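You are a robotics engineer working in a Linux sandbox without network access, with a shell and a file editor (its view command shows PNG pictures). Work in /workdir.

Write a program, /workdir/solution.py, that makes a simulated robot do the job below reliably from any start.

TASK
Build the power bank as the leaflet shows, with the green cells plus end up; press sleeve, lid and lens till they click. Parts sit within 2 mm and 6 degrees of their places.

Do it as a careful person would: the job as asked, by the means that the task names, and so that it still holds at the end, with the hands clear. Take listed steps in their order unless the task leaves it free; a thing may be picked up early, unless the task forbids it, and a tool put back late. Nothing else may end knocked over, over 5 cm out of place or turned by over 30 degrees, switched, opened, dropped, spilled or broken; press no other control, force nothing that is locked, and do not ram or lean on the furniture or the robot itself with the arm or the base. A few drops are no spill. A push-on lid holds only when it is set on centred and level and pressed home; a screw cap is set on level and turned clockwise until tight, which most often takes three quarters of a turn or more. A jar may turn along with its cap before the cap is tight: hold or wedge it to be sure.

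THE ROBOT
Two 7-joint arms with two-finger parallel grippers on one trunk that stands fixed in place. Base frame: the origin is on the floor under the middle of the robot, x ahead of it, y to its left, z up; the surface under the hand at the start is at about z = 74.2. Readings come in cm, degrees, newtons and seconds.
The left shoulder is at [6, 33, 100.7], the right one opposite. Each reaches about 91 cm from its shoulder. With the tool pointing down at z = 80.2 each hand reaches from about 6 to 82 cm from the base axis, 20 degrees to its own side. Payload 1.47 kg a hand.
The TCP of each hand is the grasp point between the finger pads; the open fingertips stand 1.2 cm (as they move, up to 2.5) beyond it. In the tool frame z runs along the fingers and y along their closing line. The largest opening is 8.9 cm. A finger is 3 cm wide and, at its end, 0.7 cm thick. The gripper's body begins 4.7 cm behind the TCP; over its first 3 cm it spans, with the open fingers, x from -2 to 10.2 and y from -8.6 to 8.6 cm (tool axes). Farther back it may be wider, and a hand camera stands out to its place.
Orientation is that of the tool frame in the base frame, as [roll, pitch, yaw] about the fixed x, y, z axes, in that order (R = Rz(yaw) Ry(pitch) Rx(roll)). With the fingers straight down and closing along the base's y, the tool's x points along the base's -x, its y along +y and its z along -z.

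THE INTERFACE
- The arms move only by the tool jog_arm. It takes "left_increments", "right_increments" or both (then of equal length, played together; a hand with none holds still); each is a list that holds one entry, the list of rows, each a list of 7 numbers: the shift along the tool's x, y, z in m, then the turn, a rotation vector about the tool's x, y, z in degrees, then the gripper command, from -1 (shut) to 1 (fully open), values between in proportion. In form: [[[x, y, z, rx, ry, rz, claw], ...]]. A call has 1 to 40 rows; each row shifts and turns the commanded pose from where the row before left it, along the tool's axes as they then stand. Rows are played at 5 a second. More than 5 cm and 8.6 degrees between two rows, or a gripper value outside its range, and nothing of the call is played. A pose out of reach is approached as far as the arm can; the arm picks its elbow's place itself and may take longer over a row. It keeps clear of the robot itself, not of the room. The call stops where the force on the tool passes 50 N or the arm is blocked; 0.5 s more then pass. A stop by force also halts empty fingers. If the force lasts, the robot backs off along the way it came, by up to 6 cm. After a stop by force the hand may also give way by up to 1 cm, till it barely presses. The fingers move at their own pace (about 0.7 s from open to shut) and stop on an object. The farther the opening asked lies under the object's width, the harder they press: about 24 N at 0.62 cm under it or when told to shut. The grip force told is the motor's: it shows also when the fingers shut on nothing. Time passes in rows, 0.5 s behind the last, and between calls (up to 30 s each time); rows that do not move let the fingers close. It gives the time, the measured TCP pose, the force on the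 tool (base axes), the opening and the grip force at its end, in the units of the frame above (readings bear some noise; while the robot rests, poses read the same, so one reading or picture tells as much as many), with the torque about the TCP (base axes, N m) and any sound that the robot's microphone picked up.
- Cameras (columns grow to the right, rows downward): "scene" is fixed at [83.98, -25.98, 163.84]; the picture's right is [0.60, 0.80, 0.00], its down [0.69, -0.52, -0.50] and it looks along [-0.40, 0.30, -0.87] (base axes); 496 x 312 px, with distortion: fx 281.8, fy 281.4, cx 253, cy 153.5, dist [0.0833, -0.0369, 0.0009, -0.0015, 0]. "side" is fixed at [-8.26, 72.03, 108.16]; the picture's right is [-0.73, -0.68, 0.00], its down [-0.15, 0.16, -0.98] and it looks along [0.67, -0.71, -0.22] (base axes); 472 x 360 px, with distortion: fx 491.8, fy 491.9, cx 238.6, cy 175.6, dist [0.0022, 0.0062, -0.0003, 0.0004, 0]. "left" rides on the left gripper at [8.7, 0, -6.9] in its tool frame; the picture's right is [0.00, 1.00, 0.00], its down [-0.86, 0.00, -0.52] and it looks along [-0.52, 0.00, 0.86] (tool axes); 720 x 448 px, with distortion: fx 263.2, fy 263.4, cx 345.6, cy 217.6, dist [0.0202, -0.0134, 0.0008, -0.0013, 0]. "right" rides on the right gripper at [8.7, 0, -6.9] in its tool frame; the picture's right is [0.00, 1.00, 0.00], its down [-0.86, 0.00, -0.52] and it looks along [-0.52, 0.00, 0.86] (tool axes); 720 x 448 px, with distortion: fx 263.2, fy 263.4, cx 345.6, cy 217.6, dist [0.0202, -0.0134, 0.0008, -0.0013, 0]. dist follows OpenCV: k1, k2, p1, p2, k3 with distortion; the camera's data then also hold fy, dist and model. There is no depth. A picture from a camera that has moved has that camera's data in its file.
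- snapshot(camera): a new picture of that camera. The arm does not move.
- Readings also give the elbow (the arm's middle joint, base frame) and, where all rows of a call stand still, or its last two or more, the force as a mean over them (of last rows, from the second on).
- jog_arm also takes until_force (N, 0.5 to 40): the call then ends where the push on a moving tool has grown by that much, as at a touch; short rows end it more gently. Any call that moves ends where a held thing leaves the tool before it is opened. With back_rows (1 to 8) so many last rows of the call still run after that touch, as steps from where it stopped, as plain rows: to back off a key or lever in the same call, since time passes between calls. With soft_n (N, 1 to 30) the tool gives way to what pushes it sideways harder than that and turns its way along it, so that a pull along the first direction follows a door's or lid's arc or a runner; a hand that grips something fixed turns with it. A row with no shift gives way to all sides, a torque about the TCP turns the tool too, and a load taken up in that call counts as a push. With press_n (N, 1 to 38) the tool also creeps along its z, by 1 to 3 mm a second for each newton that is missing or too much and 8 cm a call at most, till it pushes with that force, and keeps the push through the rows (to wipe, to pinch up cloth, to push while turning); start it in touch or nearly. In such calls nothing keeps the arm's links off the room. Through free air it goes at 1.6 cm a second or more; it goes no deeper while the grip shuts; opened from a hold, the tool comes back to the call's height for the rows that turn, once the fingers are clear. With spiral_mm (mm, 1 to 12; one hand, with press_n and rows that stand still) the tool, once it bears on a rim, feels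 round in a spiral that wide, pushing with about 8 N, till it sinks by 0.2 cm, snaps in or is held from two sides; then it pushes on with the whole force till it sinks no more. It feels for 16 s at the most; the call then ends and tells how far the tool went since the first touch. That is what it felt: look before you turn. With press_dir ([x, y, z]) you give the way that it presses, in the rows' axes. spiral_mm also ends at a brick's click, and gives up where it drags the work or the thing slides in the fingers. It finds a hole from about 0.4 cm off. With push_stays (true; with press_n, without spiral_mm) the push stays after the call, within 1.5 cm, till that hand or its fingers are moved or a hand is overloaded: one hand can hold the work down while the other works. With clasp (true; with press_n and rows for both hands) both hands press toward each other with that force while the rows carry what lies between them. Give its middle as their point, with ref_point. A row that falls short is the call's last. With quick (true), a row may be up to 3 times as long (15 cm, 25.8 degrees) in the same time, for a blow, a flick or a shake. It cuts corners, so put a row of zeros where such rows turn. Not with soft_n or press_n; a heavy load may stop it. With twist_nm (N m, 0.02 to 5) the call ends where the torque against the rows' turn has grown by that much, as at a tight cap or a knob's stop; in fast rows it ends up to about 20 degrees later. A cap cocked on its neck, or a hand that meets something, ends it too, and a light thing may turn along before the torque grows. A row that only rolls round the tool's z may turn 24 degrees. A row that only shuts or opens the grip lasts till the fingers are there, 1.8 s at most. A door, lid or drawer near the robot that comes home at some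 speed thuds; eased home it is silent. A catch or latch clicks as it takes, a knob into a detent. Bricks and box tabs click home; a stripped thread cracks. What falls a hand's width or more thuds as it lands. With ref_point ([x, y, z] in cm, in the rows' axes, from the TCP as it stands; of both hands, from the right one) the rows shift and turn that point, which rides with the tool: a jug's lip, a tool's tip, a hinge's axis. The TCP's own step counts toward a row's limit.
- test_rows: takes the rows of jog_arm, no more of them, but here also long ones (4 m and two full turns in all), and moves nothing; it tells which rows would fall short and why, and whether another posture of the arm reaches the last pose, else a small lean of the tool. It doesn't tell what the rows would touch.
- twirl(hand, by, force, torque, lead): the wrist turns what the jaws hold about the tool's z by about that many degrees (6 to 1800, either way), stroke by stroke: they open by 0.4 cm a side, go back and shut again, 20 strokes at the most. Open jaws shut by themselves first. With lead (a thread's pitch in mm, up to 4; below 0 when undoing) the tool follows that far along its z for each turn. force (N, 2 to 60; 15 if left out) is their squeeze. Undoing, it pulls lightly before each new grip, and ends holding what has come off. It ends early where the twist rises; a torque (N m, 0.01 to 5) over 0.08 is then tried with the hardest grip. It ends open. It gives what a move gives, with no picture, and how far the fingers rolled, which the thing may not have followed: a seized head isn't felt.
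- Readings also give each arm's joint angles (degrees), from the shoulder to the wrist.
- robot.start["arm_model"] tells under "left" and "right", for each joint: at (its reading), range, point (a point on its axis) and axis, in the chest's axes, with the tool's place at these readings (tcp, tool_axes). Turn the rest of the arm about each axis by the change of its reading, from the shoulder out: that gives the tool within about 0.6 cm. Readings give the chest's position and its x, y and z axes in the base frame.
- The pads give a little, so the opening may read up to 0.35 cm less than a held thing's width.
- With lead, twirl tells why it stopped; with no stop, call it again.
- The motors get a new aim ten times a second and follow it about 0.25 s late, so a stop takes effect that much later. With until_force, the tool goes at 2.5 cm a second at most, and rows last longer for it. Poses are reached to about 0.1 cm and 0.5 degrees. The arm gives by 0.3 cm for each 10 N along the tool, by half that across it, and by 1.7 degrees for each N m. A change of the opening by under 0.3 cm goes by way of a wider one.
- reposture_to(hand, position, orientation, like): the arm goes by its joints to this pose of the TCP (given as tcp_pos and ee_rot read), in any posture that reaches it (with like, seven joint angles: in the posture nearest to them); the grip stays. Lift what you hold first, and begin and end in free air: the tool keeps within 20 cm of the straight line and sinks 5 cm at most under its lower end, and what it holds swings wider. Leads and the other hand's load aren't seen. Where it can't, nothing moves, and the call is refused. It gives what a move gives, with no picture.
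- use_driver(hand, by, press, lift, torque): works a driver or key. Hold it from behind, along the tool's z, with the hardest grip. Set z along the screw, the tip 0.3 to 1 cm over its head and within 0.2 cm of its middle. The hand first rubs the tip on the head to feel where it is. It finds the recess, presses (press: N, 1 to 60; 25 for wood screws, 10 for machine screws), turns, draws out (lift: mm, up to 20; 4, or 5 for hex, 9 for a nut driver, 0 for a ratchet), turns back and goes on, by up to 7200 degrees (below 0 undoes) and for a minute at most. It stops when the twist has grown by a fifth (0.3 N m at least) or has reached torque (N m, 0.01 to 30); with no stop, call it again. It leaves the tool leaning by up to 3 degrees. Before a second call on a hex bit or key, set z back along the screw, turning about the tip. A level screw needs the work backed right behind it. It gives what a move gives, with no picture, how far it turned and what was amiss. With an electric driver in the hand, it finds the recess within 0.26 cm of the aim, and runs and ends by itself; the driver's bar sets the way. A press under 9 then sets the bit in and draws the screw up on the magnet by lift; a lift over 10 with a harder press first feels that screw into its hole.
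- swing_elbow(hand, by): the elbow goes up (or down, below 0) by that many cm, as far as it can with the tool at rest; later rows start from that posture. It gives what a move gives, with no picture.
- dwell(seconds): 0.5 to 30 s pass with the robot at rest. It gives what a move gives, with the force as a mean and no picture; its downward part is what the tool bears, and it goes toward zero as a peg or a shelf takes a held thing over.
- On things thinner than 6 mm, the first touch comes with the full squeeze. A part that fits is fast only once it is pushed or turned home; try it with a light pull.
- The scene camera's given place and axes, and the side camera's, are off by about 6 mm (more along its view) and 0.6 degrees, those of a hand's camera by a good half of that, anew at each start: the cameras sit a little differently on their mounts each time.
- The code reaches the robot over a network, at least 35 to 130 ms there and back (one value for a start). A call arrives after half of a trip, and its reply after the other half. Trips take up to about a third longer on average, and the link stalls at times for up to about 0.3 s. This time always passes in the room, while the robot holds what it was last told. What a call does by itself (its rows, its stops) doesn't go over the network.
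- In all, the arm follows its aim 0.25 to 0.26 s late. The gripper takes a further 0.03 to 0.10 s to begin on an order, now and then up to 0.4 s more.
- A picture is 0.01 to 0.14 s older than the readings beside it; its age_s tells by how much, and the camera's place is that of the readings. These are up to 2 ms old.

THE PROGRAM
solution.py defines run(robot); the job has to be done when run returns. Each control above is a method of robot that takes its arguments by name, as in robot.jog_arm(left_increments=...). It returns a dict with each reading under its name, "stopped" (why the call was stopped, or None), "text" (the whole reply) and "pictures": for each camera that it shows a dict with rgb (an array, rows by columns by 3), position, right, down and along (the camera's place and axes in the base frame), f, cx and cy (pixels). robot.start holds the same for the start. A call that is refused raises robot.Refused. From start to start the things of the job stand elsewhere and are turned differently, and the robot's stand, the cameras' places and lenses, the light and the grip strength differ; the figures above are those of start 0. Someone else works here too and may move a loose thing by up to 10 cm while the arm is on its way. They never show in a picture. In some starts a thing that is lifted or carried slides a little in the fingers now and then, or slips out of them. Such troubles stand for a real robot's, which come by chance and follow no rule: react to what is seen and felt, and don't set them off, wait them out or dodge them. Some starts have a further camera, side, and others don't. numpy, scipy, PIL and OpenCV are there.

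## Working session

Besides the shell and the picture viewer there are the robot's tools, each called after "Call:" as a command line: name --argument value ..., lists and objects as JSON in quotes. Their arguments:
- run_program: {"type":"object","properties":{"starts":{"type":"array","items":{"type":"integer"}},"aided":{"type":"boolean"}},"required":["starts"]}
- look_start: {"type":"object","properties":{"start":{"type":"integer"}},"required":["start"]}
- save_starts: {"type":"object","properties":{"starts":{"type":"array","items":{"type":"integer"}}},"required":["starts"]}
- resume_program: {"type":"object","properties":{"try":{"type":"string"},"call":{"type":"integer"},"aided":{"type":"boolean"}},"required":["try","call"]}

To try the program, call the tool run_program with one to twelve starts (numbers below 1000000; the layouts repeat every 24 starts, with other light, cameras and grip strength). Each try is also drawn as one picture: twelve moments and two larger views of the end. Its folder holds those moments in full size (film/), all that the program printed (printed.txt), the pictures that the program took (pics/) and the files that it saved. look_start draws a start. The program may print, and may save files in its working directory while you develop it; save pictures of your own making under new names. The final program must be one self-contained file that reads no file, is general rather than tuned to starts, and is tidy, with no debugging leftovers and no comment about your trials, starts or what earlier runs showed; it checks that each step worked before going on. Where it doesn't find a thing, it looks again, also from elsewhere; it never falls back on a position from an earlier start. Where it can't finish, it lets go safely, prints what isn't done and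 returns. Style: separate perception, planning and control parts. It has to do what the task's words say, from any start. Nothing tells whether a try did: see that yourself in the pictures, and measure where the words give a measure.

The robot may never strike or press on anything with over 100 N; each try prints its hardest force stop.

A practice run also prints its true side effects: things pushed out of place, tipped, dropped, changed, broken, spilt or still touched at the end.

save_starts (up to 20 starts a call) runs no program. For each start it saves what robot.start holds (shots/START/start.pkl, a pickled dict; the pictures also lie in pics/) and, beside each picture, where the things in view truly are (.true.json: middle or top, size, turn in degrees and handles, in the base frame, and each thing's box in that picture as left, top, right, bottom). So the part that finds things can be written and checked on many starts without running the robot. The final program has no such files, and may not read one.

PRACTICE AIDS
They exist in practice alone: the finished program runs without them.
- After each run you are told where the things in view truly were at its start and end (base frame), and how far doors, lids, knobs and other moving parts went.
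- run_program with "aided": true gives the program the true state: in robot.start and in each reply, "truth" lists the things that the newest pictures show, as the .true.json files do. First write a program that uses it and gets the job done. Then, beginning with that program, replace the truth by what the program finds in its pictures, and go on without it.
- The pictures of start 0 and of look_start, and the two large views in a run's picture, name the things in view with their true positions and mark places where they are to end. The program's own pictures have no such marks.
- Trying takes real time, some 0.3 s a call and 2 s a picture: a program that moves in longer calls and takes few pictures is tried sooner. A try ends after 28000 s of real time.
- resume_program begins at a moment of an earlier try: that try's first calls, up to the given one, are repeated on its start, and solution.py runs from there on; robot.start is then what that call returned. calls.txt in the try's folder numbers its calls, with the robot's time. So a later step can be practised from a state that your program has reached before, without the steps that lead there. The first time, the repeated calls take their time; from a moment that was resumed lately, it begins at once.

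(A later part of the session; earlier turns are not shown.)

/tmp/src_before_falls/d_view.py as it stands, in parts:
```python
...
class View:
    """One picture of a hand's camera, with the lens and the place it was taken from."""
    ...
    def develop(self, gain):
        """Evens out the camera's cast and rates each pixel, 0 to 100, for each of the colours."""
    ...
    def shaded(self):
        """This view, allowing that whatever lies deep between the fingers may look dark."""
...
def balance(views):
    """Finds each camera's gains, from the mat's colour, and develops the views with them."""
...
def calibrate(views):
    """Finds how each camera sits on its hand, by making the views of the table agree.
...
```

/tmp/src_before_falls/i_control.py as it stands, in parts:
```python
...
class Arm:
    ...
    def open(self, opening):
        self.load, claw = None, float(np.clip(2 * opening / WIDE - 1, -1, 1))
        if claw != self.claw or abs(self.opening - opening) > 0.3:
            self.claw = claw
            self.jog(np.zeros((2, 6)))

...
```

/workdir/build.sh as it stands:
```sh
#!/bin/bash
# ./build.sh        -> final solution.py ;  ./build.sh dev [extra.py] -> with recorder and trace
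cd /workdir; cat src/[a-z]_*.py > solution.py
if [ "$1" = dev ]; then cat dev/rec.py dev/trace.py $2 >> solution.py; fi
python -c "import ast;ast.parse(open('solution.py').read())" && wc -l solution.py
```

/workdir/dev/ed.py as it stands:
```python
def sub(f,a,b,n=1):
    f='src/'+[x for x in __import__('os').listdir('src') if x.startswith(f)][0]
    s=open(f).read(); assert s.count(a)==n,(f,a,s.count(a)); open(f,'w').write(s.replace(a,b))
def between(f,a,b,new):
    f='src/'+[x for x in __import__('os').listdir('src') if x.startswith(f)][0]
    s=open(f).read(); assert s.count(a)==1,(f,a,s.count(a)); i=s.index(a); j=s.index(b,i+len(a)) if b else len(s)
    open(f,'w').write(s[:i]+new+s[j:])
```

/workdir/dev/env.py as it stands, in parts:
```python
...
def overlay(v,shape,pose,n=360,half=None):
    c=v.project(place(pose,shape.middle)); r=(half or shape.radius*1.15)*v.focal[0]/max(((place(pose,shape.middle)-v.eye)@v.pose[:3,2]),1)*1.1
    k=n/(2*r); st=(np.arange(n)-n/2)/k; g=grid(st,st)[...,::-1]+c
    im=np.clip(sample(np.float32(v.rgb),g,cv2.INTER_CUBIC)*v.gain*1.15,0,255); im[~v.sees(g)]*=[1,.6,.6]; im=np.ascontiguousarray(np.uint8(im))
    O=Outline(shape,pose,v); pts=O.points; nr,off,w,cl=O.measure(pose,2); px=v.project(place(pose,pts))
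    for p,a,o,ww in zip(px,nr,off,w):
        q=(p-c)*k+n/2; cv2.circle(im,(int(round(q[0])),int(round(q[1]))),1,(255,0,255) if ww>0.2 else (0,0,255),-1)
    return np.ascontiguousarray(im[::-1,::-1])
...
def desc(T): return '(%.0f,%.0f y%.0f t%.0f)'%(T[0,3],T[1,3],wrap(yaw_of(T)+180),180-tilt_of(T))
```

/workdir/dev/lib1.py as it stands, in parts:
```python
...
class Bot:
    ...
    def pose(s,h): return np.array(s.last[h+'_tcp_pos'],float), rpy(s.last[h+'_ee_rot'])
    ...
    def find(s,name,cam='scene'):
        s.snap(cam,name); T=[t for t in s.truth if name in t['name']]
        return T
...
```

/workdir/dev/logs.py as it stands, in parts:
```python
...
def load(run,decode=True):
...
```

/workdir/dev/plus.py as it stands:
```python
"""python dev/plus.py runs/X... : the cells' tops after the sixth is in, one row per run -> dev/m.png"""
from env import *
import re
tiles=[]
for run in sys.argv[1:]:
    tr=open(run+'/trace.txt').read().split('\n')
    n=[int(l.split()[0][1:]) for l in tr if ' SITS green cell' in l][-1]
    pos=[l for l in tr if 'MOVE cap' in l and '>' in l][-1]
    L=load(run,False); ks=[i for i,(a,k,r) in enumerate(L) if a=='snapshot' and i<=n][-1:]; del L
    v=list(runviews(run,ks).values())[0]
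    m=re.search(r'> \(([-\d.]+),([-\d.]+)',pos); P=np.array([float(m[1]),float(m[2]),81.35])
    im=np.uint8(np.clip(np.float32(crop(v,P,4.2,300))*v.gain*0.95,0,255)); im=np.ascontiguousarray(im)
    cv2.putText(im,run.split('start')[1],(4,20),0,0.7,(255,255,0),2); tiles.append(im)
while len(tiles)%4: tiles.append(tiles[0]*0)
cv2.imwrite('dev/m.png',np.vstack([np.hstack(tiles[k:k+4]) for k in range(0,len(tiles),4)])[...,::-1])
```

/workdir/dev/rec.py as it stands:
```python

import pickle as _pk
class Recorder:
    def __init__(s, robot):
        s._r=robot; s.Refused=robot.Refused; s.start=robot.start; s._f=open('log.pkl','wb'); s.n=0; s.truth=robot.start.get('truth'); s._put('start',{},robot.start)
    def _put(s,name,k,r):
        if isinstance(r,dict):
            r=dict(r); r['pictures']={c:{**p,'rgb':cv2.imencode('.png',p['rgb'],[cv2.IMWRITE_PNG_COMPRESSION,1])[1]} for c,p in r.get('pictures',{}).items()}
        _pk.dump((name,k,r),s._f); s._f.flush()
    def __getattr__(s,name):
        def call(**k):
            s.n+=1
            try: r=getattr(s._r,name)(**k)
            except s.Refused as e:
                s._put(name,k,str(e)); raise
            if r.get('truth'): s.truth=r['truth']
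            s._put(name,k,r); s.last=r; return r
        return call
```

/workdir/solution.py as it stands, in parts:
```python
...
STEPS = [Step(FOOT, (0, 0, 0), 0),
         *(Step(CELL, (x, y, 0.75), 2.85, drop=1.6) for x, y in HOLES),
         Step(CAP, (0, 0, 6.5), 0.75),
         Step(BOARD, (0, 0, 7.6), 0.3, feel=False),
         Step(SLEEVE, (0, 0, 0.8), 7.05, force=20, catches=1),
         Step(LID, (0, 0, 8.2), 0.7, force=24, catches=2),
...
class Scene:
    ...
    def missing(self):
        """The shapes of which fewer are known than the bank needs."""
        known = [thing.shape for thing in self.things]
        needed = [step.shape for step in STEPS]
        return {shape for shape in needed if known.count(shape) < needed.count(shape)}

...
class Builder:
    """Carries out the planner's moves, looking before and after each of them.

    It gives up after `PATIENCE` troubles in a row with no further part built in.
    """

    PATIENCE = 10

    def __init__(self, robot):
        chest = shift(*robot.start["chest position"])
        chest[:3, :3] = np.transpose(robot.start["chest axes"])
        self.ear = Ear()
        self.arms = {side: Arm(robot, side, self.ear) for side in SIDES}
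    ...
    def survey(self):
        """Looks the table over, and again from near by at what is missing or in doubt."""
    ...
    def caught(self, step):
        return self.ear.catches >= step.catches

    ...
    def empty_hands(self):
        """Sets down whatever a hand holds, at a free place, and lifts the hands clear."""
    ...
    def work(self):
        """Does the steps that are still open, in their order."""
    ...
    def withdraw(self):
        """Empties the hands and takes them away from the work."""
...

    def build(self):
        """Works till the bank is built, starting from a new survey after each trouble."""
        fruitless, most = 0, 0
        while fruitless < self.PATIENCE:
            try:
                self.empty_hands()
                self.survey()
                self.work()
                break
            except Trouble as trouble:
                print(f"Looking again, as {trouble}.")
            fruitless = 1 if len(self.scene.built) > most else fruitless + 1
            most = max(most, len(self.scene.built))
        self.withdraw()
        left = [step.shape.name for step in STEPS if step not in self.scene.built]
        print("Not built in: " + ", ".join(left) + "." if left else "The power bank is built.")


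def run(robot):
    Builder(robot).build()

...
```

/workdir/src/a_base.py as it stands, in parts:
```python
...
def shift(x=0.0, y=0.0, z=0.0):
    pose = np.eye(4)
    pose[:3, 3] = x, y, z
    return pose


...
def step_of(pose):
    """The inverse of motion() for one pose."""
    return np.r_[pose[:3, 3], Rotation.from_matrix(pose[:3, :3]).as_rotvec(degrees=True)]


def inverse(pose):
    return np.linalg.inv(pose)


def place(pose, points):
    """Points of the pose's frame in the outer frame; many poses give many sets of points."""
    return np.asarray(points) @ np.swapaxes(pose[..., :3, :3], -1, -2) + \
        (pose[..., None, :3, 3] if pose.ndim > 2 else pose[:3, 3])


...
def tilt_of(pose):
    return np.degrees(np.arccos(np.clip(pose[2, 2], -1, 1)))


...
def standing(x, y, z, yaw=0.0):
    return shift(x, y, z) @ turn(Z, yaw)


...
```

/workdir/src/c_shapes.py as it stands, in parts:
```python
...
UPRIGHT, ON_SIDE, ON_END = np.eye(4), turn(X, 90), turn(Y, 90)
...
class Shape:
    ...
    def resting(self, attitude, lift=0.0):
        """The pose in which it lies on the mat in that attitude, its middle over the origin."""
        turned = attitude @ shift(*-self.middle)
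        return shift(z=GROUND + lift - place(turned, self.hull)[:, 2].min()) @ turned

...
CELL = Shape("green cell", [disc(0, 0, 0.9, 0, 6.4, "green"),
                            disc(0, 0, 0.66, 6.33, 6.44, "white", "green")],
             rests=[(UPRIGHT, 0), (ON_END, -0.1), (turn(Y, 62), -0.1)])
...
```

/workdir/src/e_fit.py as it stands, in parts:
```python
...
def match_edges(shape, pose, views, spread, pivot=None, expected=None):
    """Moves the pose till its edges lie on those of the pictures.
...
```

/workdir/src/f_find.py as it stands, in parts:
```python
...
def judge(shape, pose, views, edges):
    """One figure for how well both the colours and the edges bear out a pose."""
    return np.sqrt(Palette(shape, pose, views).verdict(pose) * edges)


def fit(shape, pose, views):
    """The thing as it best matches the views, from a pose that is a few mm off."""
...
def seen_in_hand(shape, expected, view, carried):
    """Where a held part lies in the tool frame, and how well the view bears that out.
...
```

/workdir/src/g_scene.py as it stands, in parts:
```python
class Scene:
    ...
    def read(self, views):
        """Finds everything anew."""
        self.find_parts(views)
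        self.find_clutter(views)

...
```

```bash
cd /workdir && python - <<'E'
import sys,re; sys.path.insert(0,'dev')
from logs import *
for run in sorted(glob.glob('runs/03[45]_*')+glob.glob('runs/028_*')):
    tr=open(run+'/trace.txt').read()
    ks=[(int(m[1]),m[2]) for m in re.finditer(r'#(\d+) TROUBLE the (.*) has left',tr)]
    if not ks: continue
    L=load(run,False)
    for i,name in ks:
        n,k,r=L[i]; side=k.get('hand') or ('left' if 'left_increments' in k else 'right')
        p=[x for x in L[:i] if isinstance(x[2],dict) and side+'_tcp_pos' in x[2]][-1][2]
        g=k.get('position')
        print(run[9:],i,name[-5:],n[:4],np.round(p[side+'_tcp_pos']),'y%.0f'%p[side+'_ee_rot'][2],'->',np.round(r[side+'_tcp_pos']),'goal',g and np.round(g),g and 'y%.0f'%k['orientation'][2],'dt %.1f'%(r['clock']-p['clock']))
E
```

```text
start27 87 foot jog_ [63.  9. 78.] y16 -> [63.  9. 88.] goal None None dt 2.6
start27 265  cell repo [71. 34. 93.] y41 -> [61. -8. 93.] goal [61. -9. 93.] y-179 dt 4.1
start28 225  cell jog_ [58. 23. 82.] y26 -> [58. 23. 90.] goal None None dt 2.3
start29 89 foot repo [52. -2. 89.] y-14 -> [49. -1. 89.] goal [49. -1. 89.] y90 dt 3.4
start29 482 cap repo [ 71. -27.  88.] y-124 -> [ 59. -12.  88.] goal [52. -7. 87.] y120 dt 3.6
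start30 148  cell repo [52.  8. 93.] y27 -> [51.  5. 93.] goal [51.  1. 93.] y-180 dt 2.7
start30 367  cell jog_ [48. 34. 77.] y-99 -> [48. 34. 88.] goal None None dt 2.3
start30 563  cell jog_ [47. 35. 81.] y-96 -> [47. 35. 88.] goal None None dt 2.2
start30 780 board repo [ 54. -19.  88.] y12 -> [44.  5. 88.] goal [43.  7. 88.] y-91 dt 3.2
start32 127  cell jog_ [59.  7. 82.] y2 -> [59.  7. 93.] goal None None dt 2.8
start32 294  cell repo [46. 28. 93.] y47 -> [52. 21. 94.] goal [57.  5. 93.] y180 dt 2.5
start32 473  cell jog_ [45. 31. 77.] y-55 -> [45. 31. 88.] goal None None dt 2.3
start32 845 leeve repo [65. -6. 93.] y-48 -> [50.  1. 93.] goal [49.  1. 93.] y89 dt 3.2
start33 180  cell jog_ [45. 24. 82.] y31 -> [45. 24. 90.] goal None None dt 2.1
start33 321  cell jog_ [72. 16. 82.] y-94 -> [72. 16. 89.] goal None None dt 2.1
start34 381 leeve repo [69. 11. 93.] y33 -> [51. -6. 93.] goal [48. -6. 93.] y90 dt 2.3
start34 459 leeve repo [64.  6. 93.] y-132 -> [48.  7. 93.] goal [49.  7. 93.] y-90 dt 2.2
start38 112  cell jog_ [45.  9. 82.] y-165 -> [45.  9. 92.] goal None None dt 2.6
start38 301  cell repo [53. 15. 93.] y-40 -> [ 50. -13.  93.] goal [ 50. -13.  93.] y-180 dt 3.1
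start38 391  cell jog_ [53. -3. 82.] y-122 -> [53. -3. 92.] goal None None dt 2.5
start38 620 board repo [ 50. -34.  88.] y-131 -> [ 43. -22.  89.] goal [ 43. -22.  88.] y90 dt 4.9
start38 956 board repo [63. -4. 89.] y180 -> [59. -4. 89.] goal [43. -9. 88.] y-90 dt 2.7
start40 306  cell jog_ [ 47. -11.  82.] y-75 -> [ 47. -11.  92.] goal None None dt 2.5
start42 143  cell jog_ [58. 12. 82.] y32 -> [58. 12. 91.] goal None None dt 2.4
start42 220  cell repo [58. 12. 93.] y110 -> [59. 10. 93.] goal [62. -5. 93.] y180 dt 2.1
start42 364  cell jog_ [59. 20. 82.] y42 -> [59. 20. 90.] goal None None dt 2.3
start43 139  cell jog_ [ 71. -15.  82.] y31 -> [ 71. -15.  89.] goal None None dt 2.1
start44 99  cell repo [54. -6. 93.] y18 -> [52. -5. 93.] goal [51. -5. 93.] y180 dt 2.9
start44 350  cell repo [70. 22. 93.] y20 -> [49. -9. 93.] goal [49. -9. 93.] y-174 dt 3.9
start44 428  cell jog_ [55. -4. 82.] y96 -> [55. -4. 89.] goal None None dt 2.2
start46 230  cell repo [48. 22. 93.] y31 -> [50.  6. 93.] goal [48. -4. 93.] y177 dt 3.0
start46 601 leeve repo [54. -4. 93.] y106 -> [ 41. -13.  93.] goal [ 42. -13.  93.] y86 dt 1.9
```

View /workdir/runs/035_start42/film.png

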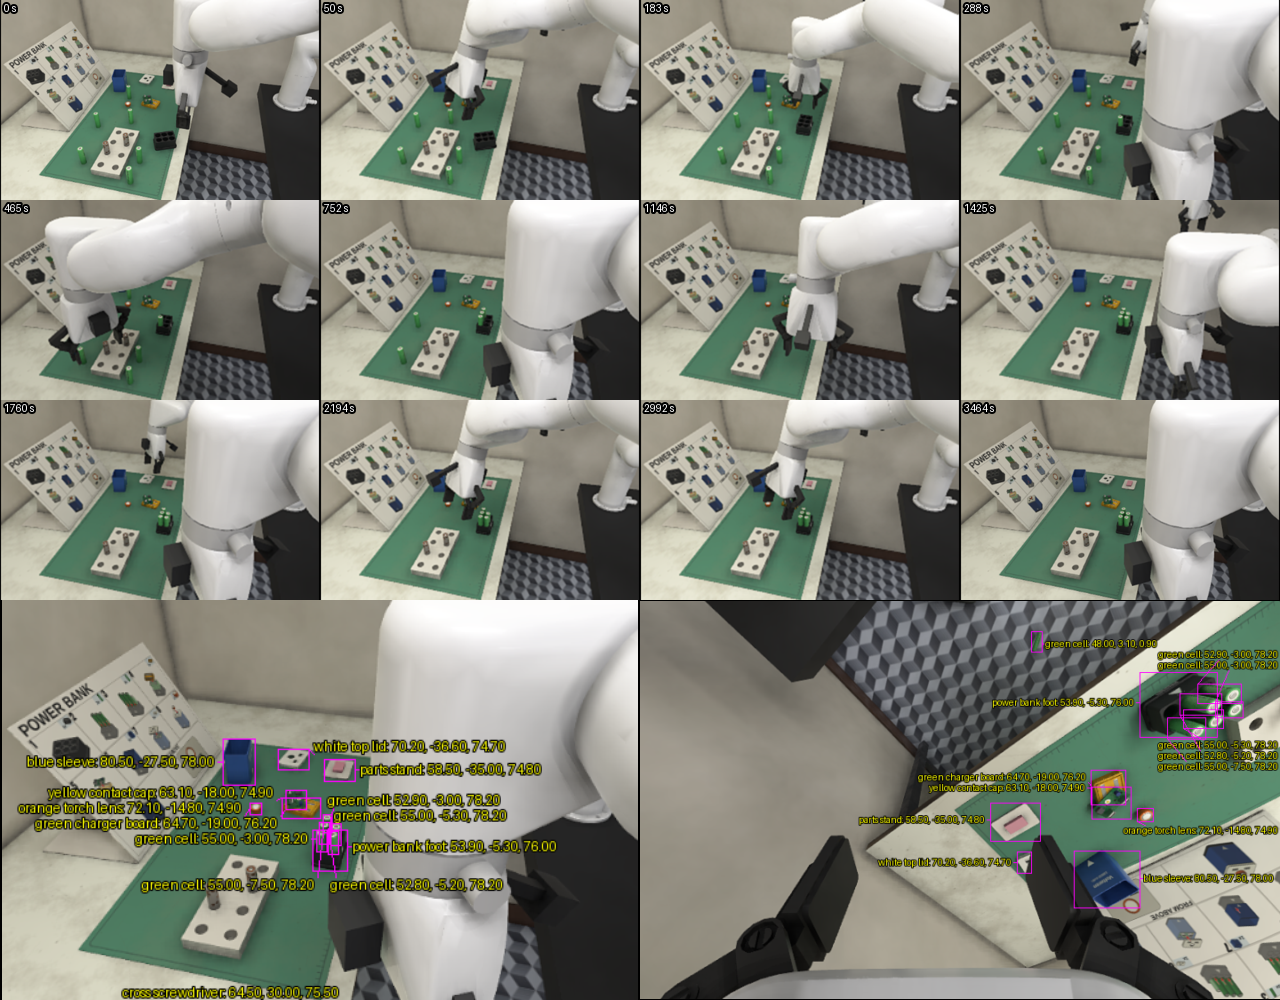

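```bash
cd /workdir && python - <<'E'
import re,glob
for f in sorted(glob.glob('runs/03[45]*/trace.txt')+glob.glob('runs/028*/trace.txt')):
    s=open(f).read(); out=[]
    for part in ('board','sleeve','lid','lens'):
        ms=list(re.finditer(r'MOVE %s .* > '%part,s))
        if not ms: continue
        a=ms[0].start() if part=='lid' else ms[-1].start(); b=s.find('MOVE',a+5); seg=s[a:b if b>0 else None]
        fs=re.findall(r'sink ([\d.]+) went ([-\d.]+) lat \[[^]]*\] F \[([^]]*)\] (STOP)?',seg)
        F=[round(float(x[2].split()[2])) for x in fs if float(x[2].split()[2])>4]
        out.append('%s%s%s%s'%(part[:3],F or '','f'*seg.count('FEEL'),'P'*seg.count('pressed')))
    print(f[9:16],' '.join(out))
E
```

```text
start24 boa slef lid[16] len
start25 boa sle[15] lid[19]f lenf
start26 boa slef lid[18, 26, 23]ff len
start27 boa sle[17] lid[15] len
start28 boa sle[16] lid[16] lenf
start29 boa sle[13, 20]ff
start30 boa sle lid[18] len
start31 boa slef lid[14] len
start32 boa sle lid[14] len
start33 boa slef lid[15] len
start34 boa sle[16] lid[12] lenf
start35 boa sle[16] lid[22]f len
start36 boa sle[16] lid[15] len
start37 boa sle[13] lid[17] len
start38 boa sle[16] lid[14] len
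start39 boa slef lid[13] len
start40 boa slef lid[19, 20, 23]ffPPP len
start41 boa sle[15] lid[14] len
start42 
start43 boa slef lid[11] len
start44 boa sle lid[17] len
start45 boa sle[16] lid[16] len
start46 boa sle lid[15] len
start47 boa slef lid[13, 20]f len
```

```bash
cd /workdir && python dev/plus.py runs/035_start4[0134567]; for r in runs/035*; do echo $r $(grep HEARD $r/trace.txt | grep -oE "snap|click|pop|thud|crack" | sort | uniq -c | tr '\n' ' ') $(grep END $r/trace.txt); done
```

```text
runs/035_start40 3 snap #790 END cpu230 wall1678 mem519
runs/035_start41 3 snap #587 END cpu130 wall1105 mem516
runs/035_start42 1 thud #1865 END cpu698 wall3719 mem545
runs/035_start43 3 snap #521 END cpu81 wall921 mem495
runs/035_start44 3 snap 2 thud #782 END cpu173 wall1469 mem510
runs/035_start45 3 snap #502 END cpu54 wall827 mem393
runs/035_start46 3 snap 2 thud #767 END cpu156 wall1467 mem530
runs/035_start47 3 snap #576 END cpu78 wall1037 mem396
```

View /workdir/dev/m.png

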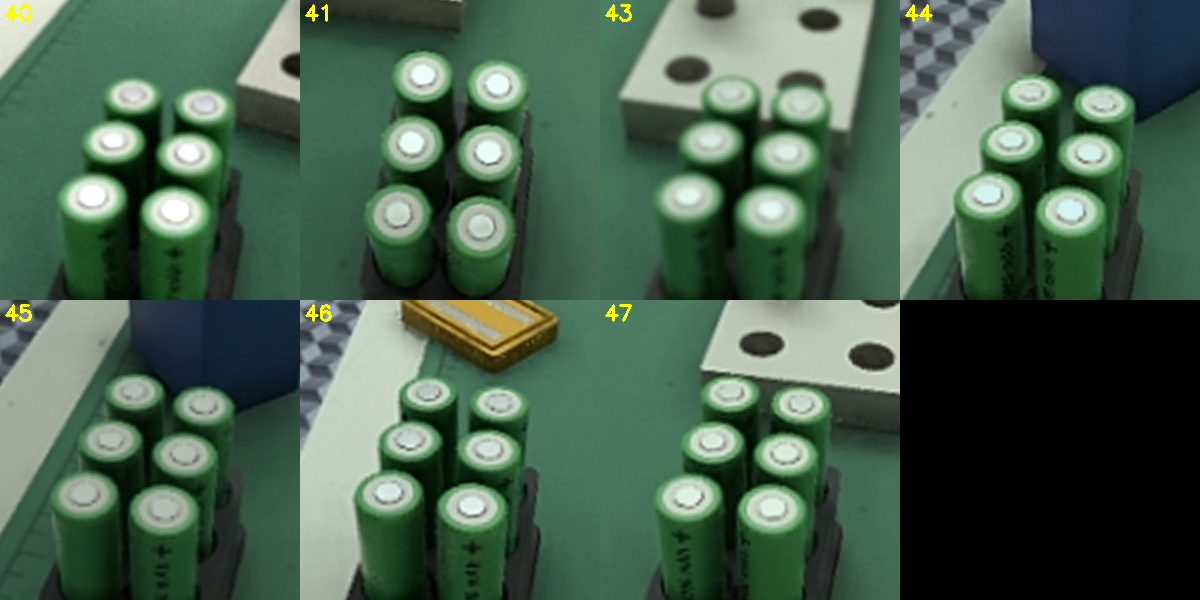

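```bash
cd /workdir && python - <<'E'
import sys; sys.path.insert(0,'dev')
from ed import *
between('j','    def build(self):','def run(robot):','''    def report(self):
        left = [step.shape.name for step in STEPS if step not in self.scene.built]
        if left:
            print(f"Not built in: {', '.join(left)}.")
        elif not self.caught(STEPS[-1]):
            print("All parts are in their places, but not all have clicked home.")
        else:
            print("The power bank is built.")

    def build(self):
        """Works till the bank is built, starting from a new survey after each trouble."""
        fruitless, most = 0, 0
        while fruitless < self.PATIENCE:
            try:
                self.empty_hands()
                self.survey()
                self.work()
                break
            except Trouble as trouble:
                print(f"Looking again, as {trouble}.")
            if len(self.scene.built) > most:
                fruitless, most = 0, len(self.scene.built)
            fruitless += 3 if self.scene.missing() else 1
        self.withdraw()
        self.report()


''')
sub('j','''    It gives up after `PATIENCE` troubles in a row with no further part built in.
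''','''    It gives up after `PATIENCE` troubles in a row with no further part built in, and sooner
    if a part is nowhere to be seen.
''')
E
./build.sh; awk 'length>100{print FILENAME": "FNR}' solution.py; tail -50 solution.py; grep -c "Recorder\|trace.txt" solution.py; md5sum solution.py; cp solution.py /tmp/final_a.py; ls runs/035_start45; ls runs/035_start45/pics | head -4; sed -n 1,3p runs/035_start45/calls.txt | cut -c1-250; df -h /workdir | tail -1
```

```text
2444 solution.py
        """Does the steps that are still open, in their order."""
        attempts = []
        while step := self.scene.next_step():
            if attempts.count(step) == 6:
                raise Trouble(f"the {step.shape.name} was moved about in vain")
            attempts.append(step)
            self.advance(step)
        if not self.caught(STEPS[-1]):
            self.press_home(STEPS[-1], self.scene.built[STEPS[-1]])

    def withdraw(self):
        """Empties the hands and takes them away from the work."""
        for _ in range(3):
            try:
                self.empty_hands()
                for side, arm in self.arms.items():
                    self.fly(arm, PARKS[side])
                return
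            except Trouble as trouble:
                print(f"While withdrawing: {trouble}.")

    def report(self):
        left = [step.shape.name for step in STEPS if step not in self.scene.built]
        if left:
            print(f"Not built in: {', '.join(left)}.")
        elif not self.caught(STEPS[-1]):
            print("All parts are in their places, but not all have clicked home.")
        else:
            print("The power bank is built.")

    def build(self):
        """Works till the bank is built, starting from a new survey after each trouble."""
        fruitless, most = 0, 0
        while fruitless < self.PATIENCE:
            try:
                self.empty_hands()
                self.survey()
                self.work()
                break
            except Trouble as trouble:
                print(f"Looking again, as {trouble}.")
            if len(self.scene.built) > most:
                fruitless, most = 0, len(self.scene.built)
            fruitless += 3 if self.scene.missing() else 1
        self.withdraw()
        self.report()


def run(robot):
    Builder(robot).build()
0
7e96e5d4553f996987869fb698f634af  solution.py
cal.pkl
calls.txt
film
film.png
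log.pkl
pics
printed.txt
solution.py
trace.txt
000_left.json
000_left.png
000_right.json
000_right.png
1 2.3 s reposture_to
2 4.3 s reposture_to
3 5.3 s dwell
/dev/vda        252G   15G   67G  18% /
```

Call:
run_program --starts '[48,49,50,51,52,53]'

```text
start 48: the program ran to its end; ended at 947 s after 612 calls; force stops 0; side effects: none; picture: runs/036_start48/film.png
truly, at the start (base frame, cm): power bank foot middle [38.9, 12.3, 76.0], turned 82.0 degrees; green cell middle [60.4, 30.2, 77.4], turned -48.0 degrees; green cell middle [38.8, 28.2, 77.4], turned 45.0 degrees; green cell middle [40.8, -4.2, 77.4], turned -129.0 degrees; green cell middle [58.9, 26.4, 77.4], turned 90.0 degrees; green cell middle [66.0, 18.5, 77.4], turned -149.0 degrees; green cell middle [56.7, -14.2, 77.4], turned -176.0 degrees; yellow contact cap middle [61.3, 9.6, 74.9], turned 73.0 degrees; green charger board middle [53.4, -21.6, 74.8], turned -118.0 degrees; blue sleeve middle [37.0, -12.4, 78.0], turned -7.0 degrees; white top lid middle [65.4, -19.3, 74.7], turned -100.0 degrees; orange torch lens middle [51.3, -4.2, 74.9], turned -53.0 degrees; parts stand middle [43.5, -25.0, 74.8], turned -90.0 degrees; rusty cell middle [49.1, 18.1, 77.9], turned -90.0 degrees; rusty cell middle [53.9, 22.9, 77.9], turned -90.0 degrees; cell rack middle [51.5, 20.5, 75.3], turned -90.0 degrees
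truly, at the end (base frame, cm): power bank foot middle [38.8, 5.9, 76.0], turned -88.0 degrees; green cell middle [37.8, 3.7, 78.2], turned 113.0 degrees; green cell middle [39.9, 6.0, 78.2], turned -131.0 degrees; green cell middle [39.8, 8.2, 78.2], turned 47.0 degrees; green cell middle [37.7, 8.1, 78.2], turned -133.0 degrees; green cell middle [37.7, 5.9, 78.2], turned 17.0 degrees; green cell middle [40.0, 3.8, 78.2], turned -18.0 degrees; yellow contact cap middle [38.8, 5.9, 81.4], turned -88.0 degrees; green charger board middle [38.8, 5.9, 82.4], turned -88.0 degrees; blue sleeve middle [38.8, 5.9, 78.9], turned -88.0 degrees; white top lid middle [38.8, 5.9, 82.9], turned -88.0 degrees; orange torch lens middle [39.6, 6.0, 83.6], turned 122.0 degrees; cross screwdriver middle [49.5, 40.0, 75.5], turned 0.0 degrees; parts stand middle [43.5, -25.0, 74.8], turned -90.0 degrees; blue face plate middle [49.5, 52.0, 74.6], turned 0.0 degrees; rusty cell middle [53.9, 22.9, 77.9], turned -90.0 degrees
Looking again, as the foot does not show where it should be.
The power bank is built.

start 49: the program ran to its end; ended at 1897 s after 1142 calls; force stops 0; side effects: none; picture: runs/036_start49/film.png
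truly, at the start (base frame, cm): power bank foot middle [57.7, -8.2, 76.0], turned -61.0 degrees; green cell middle [40.0, 19.7, 77.4], turned -91.0 degrees; green cell middle [46.4, 9.8, 77.4], turned 91.0 degrees; green cell middle [48.4, -20.2, 77.4], turned -118.0 degrees; green cell middle [73.7, 21.5, 77.4], turned -7.0 degrees; green cell middle [66.7, 11.5, 77.4], turned -27.0 degrees; green cell middle [47.5, -1.0, 77.4], turned 54.0 degrees; yellow contact cap middle [64.8, -36.1, 74.9], turned -2.0 degrees; green charger board middle [66.6, -11.8, 74.8], turned 95.0 degrees; blue sleeve middle [60.9, -21.9, 78.0], turned 173.0 degrees; white top lid middle [67.0, 3.3, 74.7], turned -84.0 degrees; orange torch lens middle [39.8, -25.8, 74.9], turned 49.0 degrees; rusty cell middle [54.1, 13.1, 77.9], turned -90.0 degrees; rusty cell middle [58.9, 17.9, 77.9], turned -90.0 degrees; cell rack middle [56.5, 15.5, 75.3], turned -90.0 degrees; parts stand middle [48.5, -30.0, 74.8], turned -90.0 degrees
truly, at the end (base frame, cm): power bank foot middle [54.8, -9.6, 76.0], turned -77.0 degrees; green cell middle [55.8, -9.3, 78.2], turned 124.0 degrees; green cell middle [54.2, -12.0, 78.2], turned -176.0 degrees; green cell middle [55.3, -7.2, 78.2], turned 29.0 degrees; green cell middle [53.2, -7.7, 78.2], turned 80.0 degrees; green cell middle [56.3, -11.5, 78.2], turned -67.0 degrees; green cell middle [53.7, -9.8, 78.2], turned 30.0 degrees; yellow contact cap middle [54.8, -9.6, 81.4], turned -77.0 degrees; green charger board middle [54.8, -9.6, 82.4], turned -77.0 degrees; blue sleeve middle [54.8, -9.6, 78.9], turned -77.0 degrees; white top lid middle [54.8, -9.6, 82.9], turned -77.0 degrees; orange torch lens middle [55.6, -9.4, 83.6], turned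 -51.0 degrees; parts stand middle [48.5, -30.0, 74.8], turned -90.0 degrees; cross screwdriver middle [54.5, 35.0, 75.5], turned 0.0 degrees; blue face plate middle [54.5, 47.0, 74.6], turned 0.0 degrees; rusty cell middle [58.9, 17.9, 77.9], turned -90.0 degrees
Looking again, as the green cell has left the fingers.
Looking again, as the green cell has left the fingers.
Looking again, as the green cell has left the fingers.
Looking again, as the green cell has left the fingers.
Looking again, as the green cell has left the fingers.
Looking again, as the green cell does not show where it should be.
The power bank is built.

start 50: the program ran to its end; ended at 1075 s after 684 calls; force stops 0; side effects: none; picture: runs/036_start50/film.png
truly, at the start (base frame, cm): power bank foot middle [43.5, -0.6, 76.0], turned 95.0 degrees; green cell middle [41.3, 16.5, 77.4], turned -54.0 degrees; green cell middle [48.9, 18.8, 77.9], turned -86.0 degrees; green cell middle [48.8, -21.5, 77.4], turned 109.0 degrees; green cell middle [75.6, 16.1, 74.9], turned 102.0 degrees; green cell middle [59.6, 18.0, 77.4], turned 179.0 degrees; green cell middle [68.1, -6.3, 77.4], turned -88.0 degrees; yellow contact cap middle [37.9, -16.7, 74.9], turned -100.0 degrees; green charger board middle [61.3, -15.3, 74.8], turned 71.0 degrees; blue sleeve middle [58.2, -0.2, 78.0], turned 46.0 degrees; white top lid middle [35.3, -28.7, 74.7], turned 78.0 degrees; orange torch lens middle [64.3, -32.2, 74.9], turned -63.0 degrees; rusty cell middle [49.2, 14.0, 77.9], turned -86.0 degrees; rusty cell middle [53.7, 19.1, 77.9], turned -86.0 degrees; cell rack middle [51.4, 16.6, 75.3], turned -86.0 degrees; cross screwdriver middle [49.5, 35.0, 75.5], turned 0.0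 degrees
truly, at the end (base frame, cm): power bank foot middle [44.5, -2.9, 76.0], turned -91.0 degrees; green cell middle [45.6, -3.0, 78.2], turned 51.0 degrees; green cell middle [45.5, -5.1, 78.2], turned 129.0 degrees; green cell middle [45.7, -0.8, 78.2], turned -93.0 degrees; green cell middle [43.3, -5.2, 78.2], turned -80.0 degrees; green cell middle [43.4, -2.9, 78.2], turned -39.0 degrees; green cell middle [43.5, -0.7, 78.2], turned 64.0 degrees; yellow contact cap middle [44.5, -2.9, 81.4], turned 89.0 degrees; green charger board middle [44.5, -3.0, 82.4], turned -91.0 degrees; blue sleeve middle [44.5, -2.9, 78.9], turned -91.0 degrees; white top lid middle [44.5, -2.9, 82.9], turned -92.0 degrees; orange torch lens middle [45.3, -3.0, 83.6], turned 152.0 degrees; cross screwdriver middle [49.5, 35.0, 75.5], turned 0.0 degrees; parts stand middle [43.5, -30.0, 74.8], turned -90.0 degrees; blue face plate middle [49.5, 47.0, 74.6], turned 0.0 degrees; rusty cell middle [53.7, 19.1, 77.9], turned -86.0 degrees
Looking again, as the board does not sit in its place.
Looking again, as the lens does not show where it should be.
The power bank is built.

start 51: the program ran to its end; ended at 660 s after 364 calls; force stops 0; side effects: pb cell is still touched; picture: runs/036_start51/film.png
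truly, at the start (base frame, cm): power bank foot middle [63.4, 8.5, 76.0], turned -164.0 degrees; green cell middle [61.6, 40.1, 74.9], turned 110.0 degrees; green cell middle [50.8, 29.5, 77.4], turned 143.0 degrees; green cell middle [63.4, -9.4, 77.4], turned 102.0 degrees; green cell middle [70.7, 34.5, 77.4], turned -23.0 degrees; green cell middle [78.1, 14.5, 77.4], turned -124.0 degrees; green cell middle [75.3, -5.0, 77.4], turned -71.0 degrees; yellow contact cap middle [49.2, 3.0, 74.9], turned -58.0 degrees; green charger board middle [49.1, 15.3, 74.8], turned 143.0 degrees; blue sleeve middle [67.4, -3.1, 78.0], turned 2.0 degrees; white top lid middle [75.2, -12.1, 74.7], turned -78.0 degrees; orange torch lens middle [51.1, 23.4, 74.9], turned 14.0 degrees; parts stand middle [53.5, -20.0, 74.8], turned -90.0 degrees; rusty cell middle [59.1, 23.1, 77.9], turned -90.0 degrees; cell rack middle [61.5, 25.5, 75.3], turned -90.0 degrees; rusty cell middle [63.9, 27.9, 77.9], turned -90.0 degrees
truly, at the end (base frame, cm): power bank foot middle [54.5, -7.4, 76.0], turned -86.0 degrees; green cell middle [57.9, 8.9, 77.5], turned -142.0 degrees; green cell middle [55.5, -7.3, 78.2], turned -69.0 degrees; green cell middle [55.4, -5.1, 78.2], turned 171.0 degrees; green cell middle [55.7, -9.5, 78.2], turned 111.0 degrees; green cell middle [53.4, -7.4, 78.2], turned 21.0 degrees; green cell middle [53.3, -5.3, 78.2], turned -11.0 degrees; yellow contact cap middle [49.2, 3.0, 74.9], turned -58.0 degrees; green charger board middle [49.1, 15.3, 74.8], turned 143.0 degrees; blue sleeve middle [67.4, -3.1, 78.0], turned 2.0 degrees; white top lid middle [75.2, -12.1, 74.7], turned -78.0 degrees; orange torch lens middle [51.1, 23.4, 74.9], turned 14.0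 degrees; rusty cell middle [59.1, 23.1, 77.9], turned -90.0 degrees; cell rack middle [61.5, 25.5, 75.3], turned -90.0 degrees; rusty cell middle [63.9, 27.9, 77.9], turned -90.0 degrees; parts stand middle [53.5, -20.0, 74.8], turned -90.0 degrees
Looking again, as something is in the way of the green cell.
Looking again, as something is in the way of the green cell.
Looking again, as something is in the way of the green cell.
Looking again, as something is in the way of the green cell.
Looking again, as something is in the way of the green cell.
Looking again, as something is in the way of the green cell.
Looking again, as something is in the way of the green cell.
Looking again, as something is in the way of the green cell.
Looking again, as something is in the way of the green cell.
Looking again, as something is in the way of the green cell.
While withdrawing: something is in the way of the green cell.
While withdrawing: something is in the way of the green cell.
While withdrawing: something is in the way of the green cell.
Not built in: green cell, cap, board, sleeve, lid, lens.

start 52: the program ran to its end; ended at 1378 s after 866 calls; force stops 0; side effects: none; picture: runs/036_start52/film.png
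truly, at the start (base frame, cm): power bank foot middle [65.6, 14.8, 76.0], turned 53.0 degrees; green cell middle [37.4, 27.7, 77.4], turned 113.0 degrees; green cell middle [45.0, 41.8, 76.4], turned 74.0 degrees; green cell middle [49.1, 10.3, 77.4], turned 146.0 degrees; green cell middle [62.4, 36.7, 77.4], turned 152.0 degrees; green cell middle [58.4, 22.5, 77.4], turned -156.0 degrees; green cell middle [59.5, 3.7, 77.4], turned 100.0 degrees; yellow contact cap middle [48.9, -1.0, 74.9], turned 148.0 degrees; green charger board middle [55.1, -22.2, 74.8], turned -7.0 degrees; blue sleeve middle [61.7, -7.9, 78.0], turned -107.0 degrees; white top lid middle [34.4, -19.5, 74.7], turned -51.0 degrees; orange torch lens middle [63.8, 6.7, 74.9], turned 90.0 degrees; rusty cell middle [49.1, 23.1, 77.9], turned -90.0 degrees; parts stand middle [43.5, -20.0, 74.8], turned -90.0 degrees; rusty cell middle [53.9, 27.9, 77.9], turned -90.0 degrees; cell rack middle [51.5, 25.5, 75.3], turned -90.0 degrees
truly, at the end (base frame, cm): power bank foot middle [38.7, 8.9, 76.0], turned -90.0 degrees; green cell middle [37.6, 6.7, 78.2], turned -11.0 degrees; green cell middle [37.6, 8.8, 78.2], turned 46.0 degrees; green cell middle [39.8, 11.1, 78.2], turned -53.0 degrees; green cell middle [37.6, 11.1, 78.2], turned -18.0 degrees; green cell middle [39.8, 6.7, 78.2], turned -17.0 degrees; green cell middle [39.8, 8.9, 78.2], turned -96.0 degrees; yellow contact cap middle [38.7, 8.9, 81.4], turned -90.0 degrees; green charger board middle [38.7, 8.9, 82.4], turned -90.0 degrees; blue sleeve middle [38.7, 8.9, 78.9], turned -90.0 degrees; white top lid middle [38.7, 8.9, 82.9], turned -90.0 degrees; orange torch lens middle [39.5, 8.9, 83.6], turned -85.0 degrees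; cross screwdriver middle [49.5, 45.0, 75.5], turned 0.0 degrees; rusty cell middle [53.9, 27.9, 77.9], turned -90.0 degrees; rusty cell middle [49.1, 23.1, 77.9], turned -90.0 degrees; parts stand middle [43.5, -20.0, 74.8], turned -90.0 degrees
Looking again, as the green cell has left the fingers.
Looking again, as the board does not sit in its place.
Looking again, as the sleeve has left the fingers.
The power bank is built.

start 53: the program ran to its end; ended at 1129 s after 724 calls; force stops 0; side effects: none; picture: runs/036_start53/film.png
truly, at the start (base frame, cm): power bank foot middle [52.4, -2.4, 76.0], turned 166.0 degrees; green cell middle [44.8, 30.5, 77.4], turned -12.0 degrees; green cell middle [55.3, 7.4, 77.4], turned 170.0 degrees; green cell middle [61.8, -1.1, 77.4], turned -131.0 degrees; green cell middle [72.0, 29.4, 77.4], turned -126.0 degrees; green cell middle [71.5, 14.8, 75.1], turned 93.0 degrees; green cell middle [64.2, -13.3, 77.4], turned 54.0 degrees; yellow contact cap middle [70.7, -27.2, 74.9], turned 56.0 degrees; green charger board middle [56.4, -12.4, 75.1], turned 145.0 degrees; blue sleeve middle [73.1, 5.6, 78.0], turned -153.0 degrees; white top lid middle [46.8, -29.5, 74.7], turned -175.0 degrees; orange torch lens middle [61.4, 3.1, 74.9], turned 82.0 degrees; rusty cell middle [59.6, 19.1, 77.9], turned -84.0 degrees; parts stand middle [54.7, -18.0, 74.8], turned -116.0 degrees; rusty cell middle [63.9, 24.4, 77.9], turned -84.0 degrees; cell rack middle [61.7, 21.7, 75.3], turned -84.0 degrees
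truly, at the end (base frame, cm): power bank foot middle [48.4, -1.3, 76.0], turned -90.0 degrees; green cell middle [47.2, 0.9, 78.2], turned 134.0 degrees; green cell middle [49.5, 0.8, 78.2], turned -44.0 degrees; green cell middle [49.5, -1.3, 78.2], turned 45.0 degrees; green cell middle [47.3, -1.3, 78.2], turned 65.0 degrees; green cell middle [47.3, -3.6, 78.2], turned -46.0 degrees; green cell middle [49.4, -3.6, 78.2], turned -140.0 degrees; yellow contact cap middle [48.4, -1.3, 81.4], turned -90.0 degrees; green charger board middle [48.4, -1.3, 82.4], turned -90.0 degrees; blue sleeve middle [48.4, -1.3, 78.9], turned -90.0 degrees; white top lid middle [48.4, -1.3, 82.9], turned -90.0 degrees; orange torch lens middle [49.2, -1.3, 83.6], turned -110.0 degrees; cross screwdriver middle [59.5, 40.0, 75.5], turned 0.0 degrees; blue face plate middle [59.5, 52.0, 74.6], turned 0.0 degrees; parts stand middle [54.7, -18.0, 74.8], turned -116.0 degrees; rusty cell middle [59.6, 19.1, 77.9], turned -84.0 degrees
Looking again, as the board does not go into its place.
The power bank is built.
```

```bash
cd /workdir; ls runs/036_start51/pics/*.png | tail -5; awk '$1>=262 && $1<=312' runs/036_start51/calls.txt | awk '{printf "%s:%s ", $1, substr($4,1,4)}'; echo; python - <<'E'
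import glob,json,cv2,numpy as np
f=sorted(glob.glob('/workdir/runs/036_start51/pics/*.png'))[-4:]
print(json.load(open(f[-1].replace('.png','.json'))))
ims=[cv2.resize(cv2.imread(x),(720,448)) for x in f]
cv2.imwrite('/workdir/dev/m.png',np.vstack([np.hstack(ims[:2]),np.hstack(ims[2:])]))
E
```

```text
runs/036_start51/pics/347_left.png
runs/036_start51/pics/352_left.png
runs/036_start51/pics/356_left.png
runs/036_start51/pics/362_left.png
runs/036_start51/pics/366_left.png
262:jog_ 263:jog_ 264:jog_ 265:jog_ 266:dwel 267:snap 268:jog_ 269:repo 270:dwel 271:snap 272:jog_ 273:jog_ 274:jog_ 275:jog_ 276:dwel 277:snap 278:repo 279:dwel 280:snap 281:jog_ 282:dwel 283:snap 284:jog_ 285:jog_ 286:jog_ 287:dwel 288:snap 289:jog_ 290:repo 291:dwel 292:snap 293:jog_ 294:jog_ 295:dwel 296:snap 297:jog_ 298:jog_ 299:jog_ 300:jog_ 301:jog_ 302:jog_ 303:dwel 304:snap 305:jog_ 306:repo 307:dwel 308:snap 309:jog_ 310:repo 311:dwel 312:snap 
{'position': [53.42, 6.52, 101.26], 'right': [0.4389, -0.8985, -0.0044], 'down': [-0.7461, -0.3617, -0.5592], 'along': [0.5008, 0.2488, -0.829], 'f': 263.2, 'cx': 345.6, 'cy': 217.6, 'fy': 263.4, 'dist': [0.0202, -0.0134, 0.0008, -0.0013, 0], 'model': 'radial', 'age_s': 0.086}
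```

View /workdir/dev/m.png

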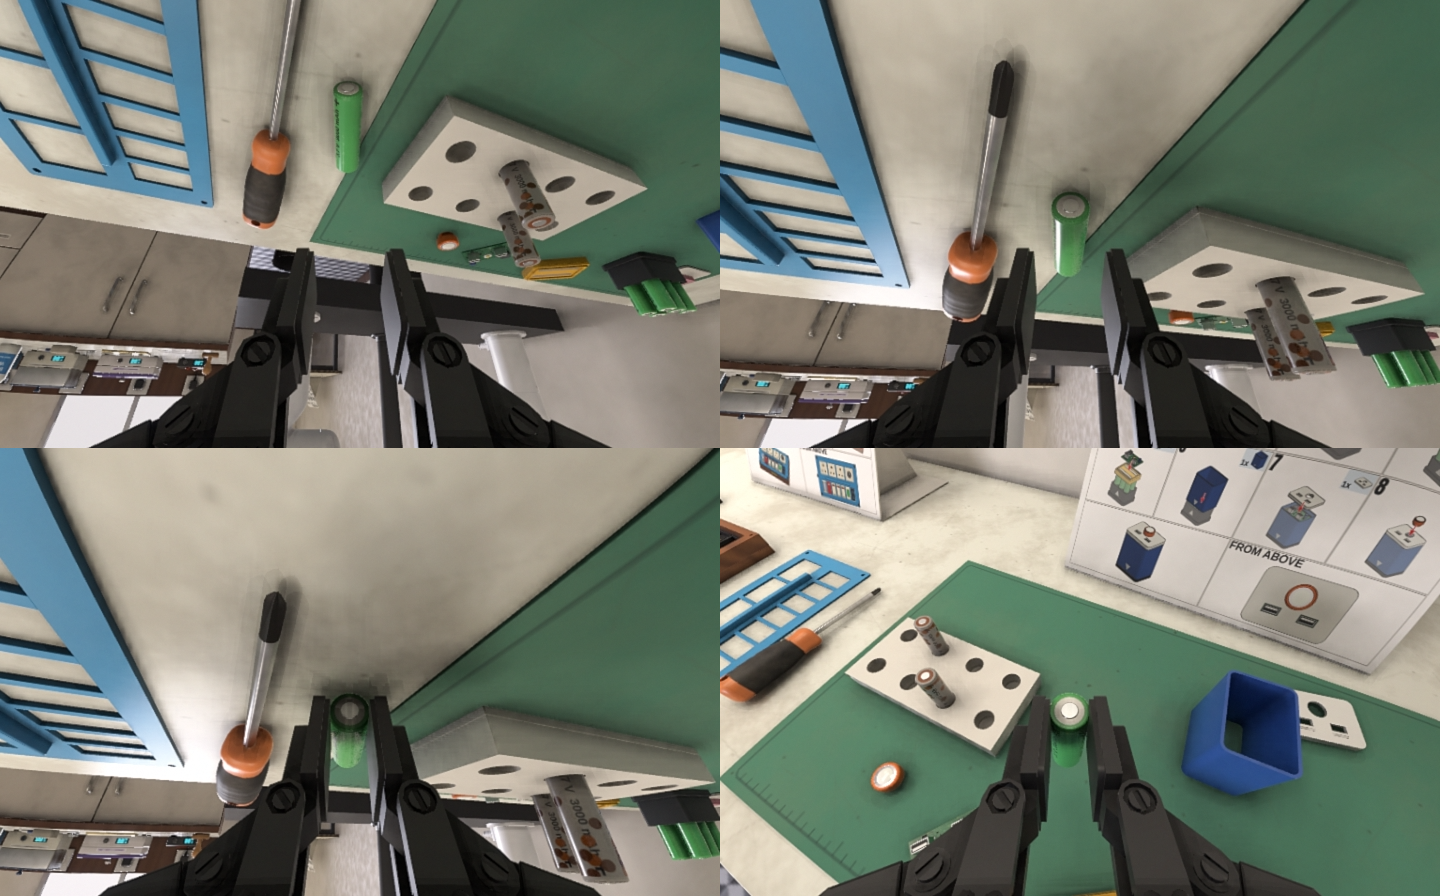

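```bash
cd /workdir && cat > dev/pics.py <<'E'
"""views from the pics folder of a run without recorder"""
from env import *
import json,os
MOUNT=shift(8.7,0,-6.9); MOUNT[:3,:3]=Rotation.from_matrix(np.transpose([[0,1,0],[-.857,0,-.515],[-.515,0,.857]])).as_matrix()
def picview(f,opening=8.9,m=(0,)*6):
    p=json.load(open(f[:-4]+'.json')); p['rgb']=cv2.imread(f)[...,::-1]
    c=shift(*p['position']); c[:3,:3]=Rotation.from_matrix(np.transpose([p['right'],p['down'],p['along']])).as_matrix()
    return View(f[:-4].split('_')[-1],p,c@inverse(MOUNT),opening,m)
def picfiles(run): return [f for f in sorted(glob.glob(run+'/pics/*.png'),key=lambda f:int(os.path.basename(f).split('_')[0])) if not os.path.basename(f).startswith('000')]
def piccal(run):
    V=[picview(f) for f in picfiles(run)[:20]]; return balance(V),calibrate(V)
E
python - <<'E'
import sys; sys.path.insert(0,'dev')
from pics import *
run='runs/036_start51'; g,m=piccal(run); F=picfiles(run)
def mk(f,o): v=picview(f,o,m['left']); v.develop(g['left']); return v
a,b,c,d=mk(F[-4],3.1),mk(F[-3],3.1),mk(F[-2],1.8),mk(F[-1],1.8)
best=max((fit(CELL,standing(61.6,40.1,-.2,y)@CELL.resting(ON_END),[a,b]) for y in range(0,360,10)),key=lambda t:t.quality)
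cell=best.pose if best.pose[:3,2]@(c.eye-best.middle)>0 else best.pose@CELL.end_for_end
print('lying',best.quality,best.middle,cell[:3,2],'tool',desc(c.tool),desc(d.tool))
e=inverse(c.tool)@cell; print('in tool',place(e,CELL.middle),e[:3,2])
p0,q0=seen_in_hand(CELL,e,c,False); print('gripped',q0,step_of(inverse(e)@p0))
p1,q1=seen_in_hand(CELL,p0,d,True); print('carried',q1,step_of(inverse(e)@p1),'tilt',tilt_of(d.tool@p1))
ims=[]
for v in (c,d):
    out=[]
    for s in np.arange(-1.6,1.3,.4):
        p,ed=match_edges(CELL,v.tool@e@shift(z=s),[v],(.1,.1,.02,1,1,.1),v.tool@e@shift(z=s+5)); out.append('%.1f:%.2f'%(s,judge(CELL,p,[v.shaded()],ed)))
    print(out)
for v,p in ((c,p0),(d,p0),(d,p1)): ims.append(overlay(v,CELL,v.tool@p,400))
cv2.imwrite('dev/m.png',np.hstack(ims)[...,::-1])
E
```

```text
lying 0.8602750183497834 [61.59 40.09 74.95] [0.94 0.34 0.02] tool (65,41 y-160 t25) (56,8 y-155 t65)
in tool [-2.07  0.01  3.58] [ 0.9   0.01 -0.44]
gripped 0.8219785547836076 [-0.02 -0.01  0.01 -0.    0.23 -0.  ]
carried 0.8553327354382072 [ 0.   -0.01 -0.   -0.04  0.34 -0.  ] tilt 0.9369081780297609
['-1.6:0.55', '-1.2:0.61', '-0.8:0.58', '-0.4:0.64', '-0.0:0.80', '0.4:0.78', '0.8:0.51', '1.2:0.44']
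['-1.6:0.33', '-1.2:0.56', '-0.8:0.58', '-0.4:0.53', '-0.0:0.86', '0.4:0.82', '0.8:0.44', '1.2:0.34']
```

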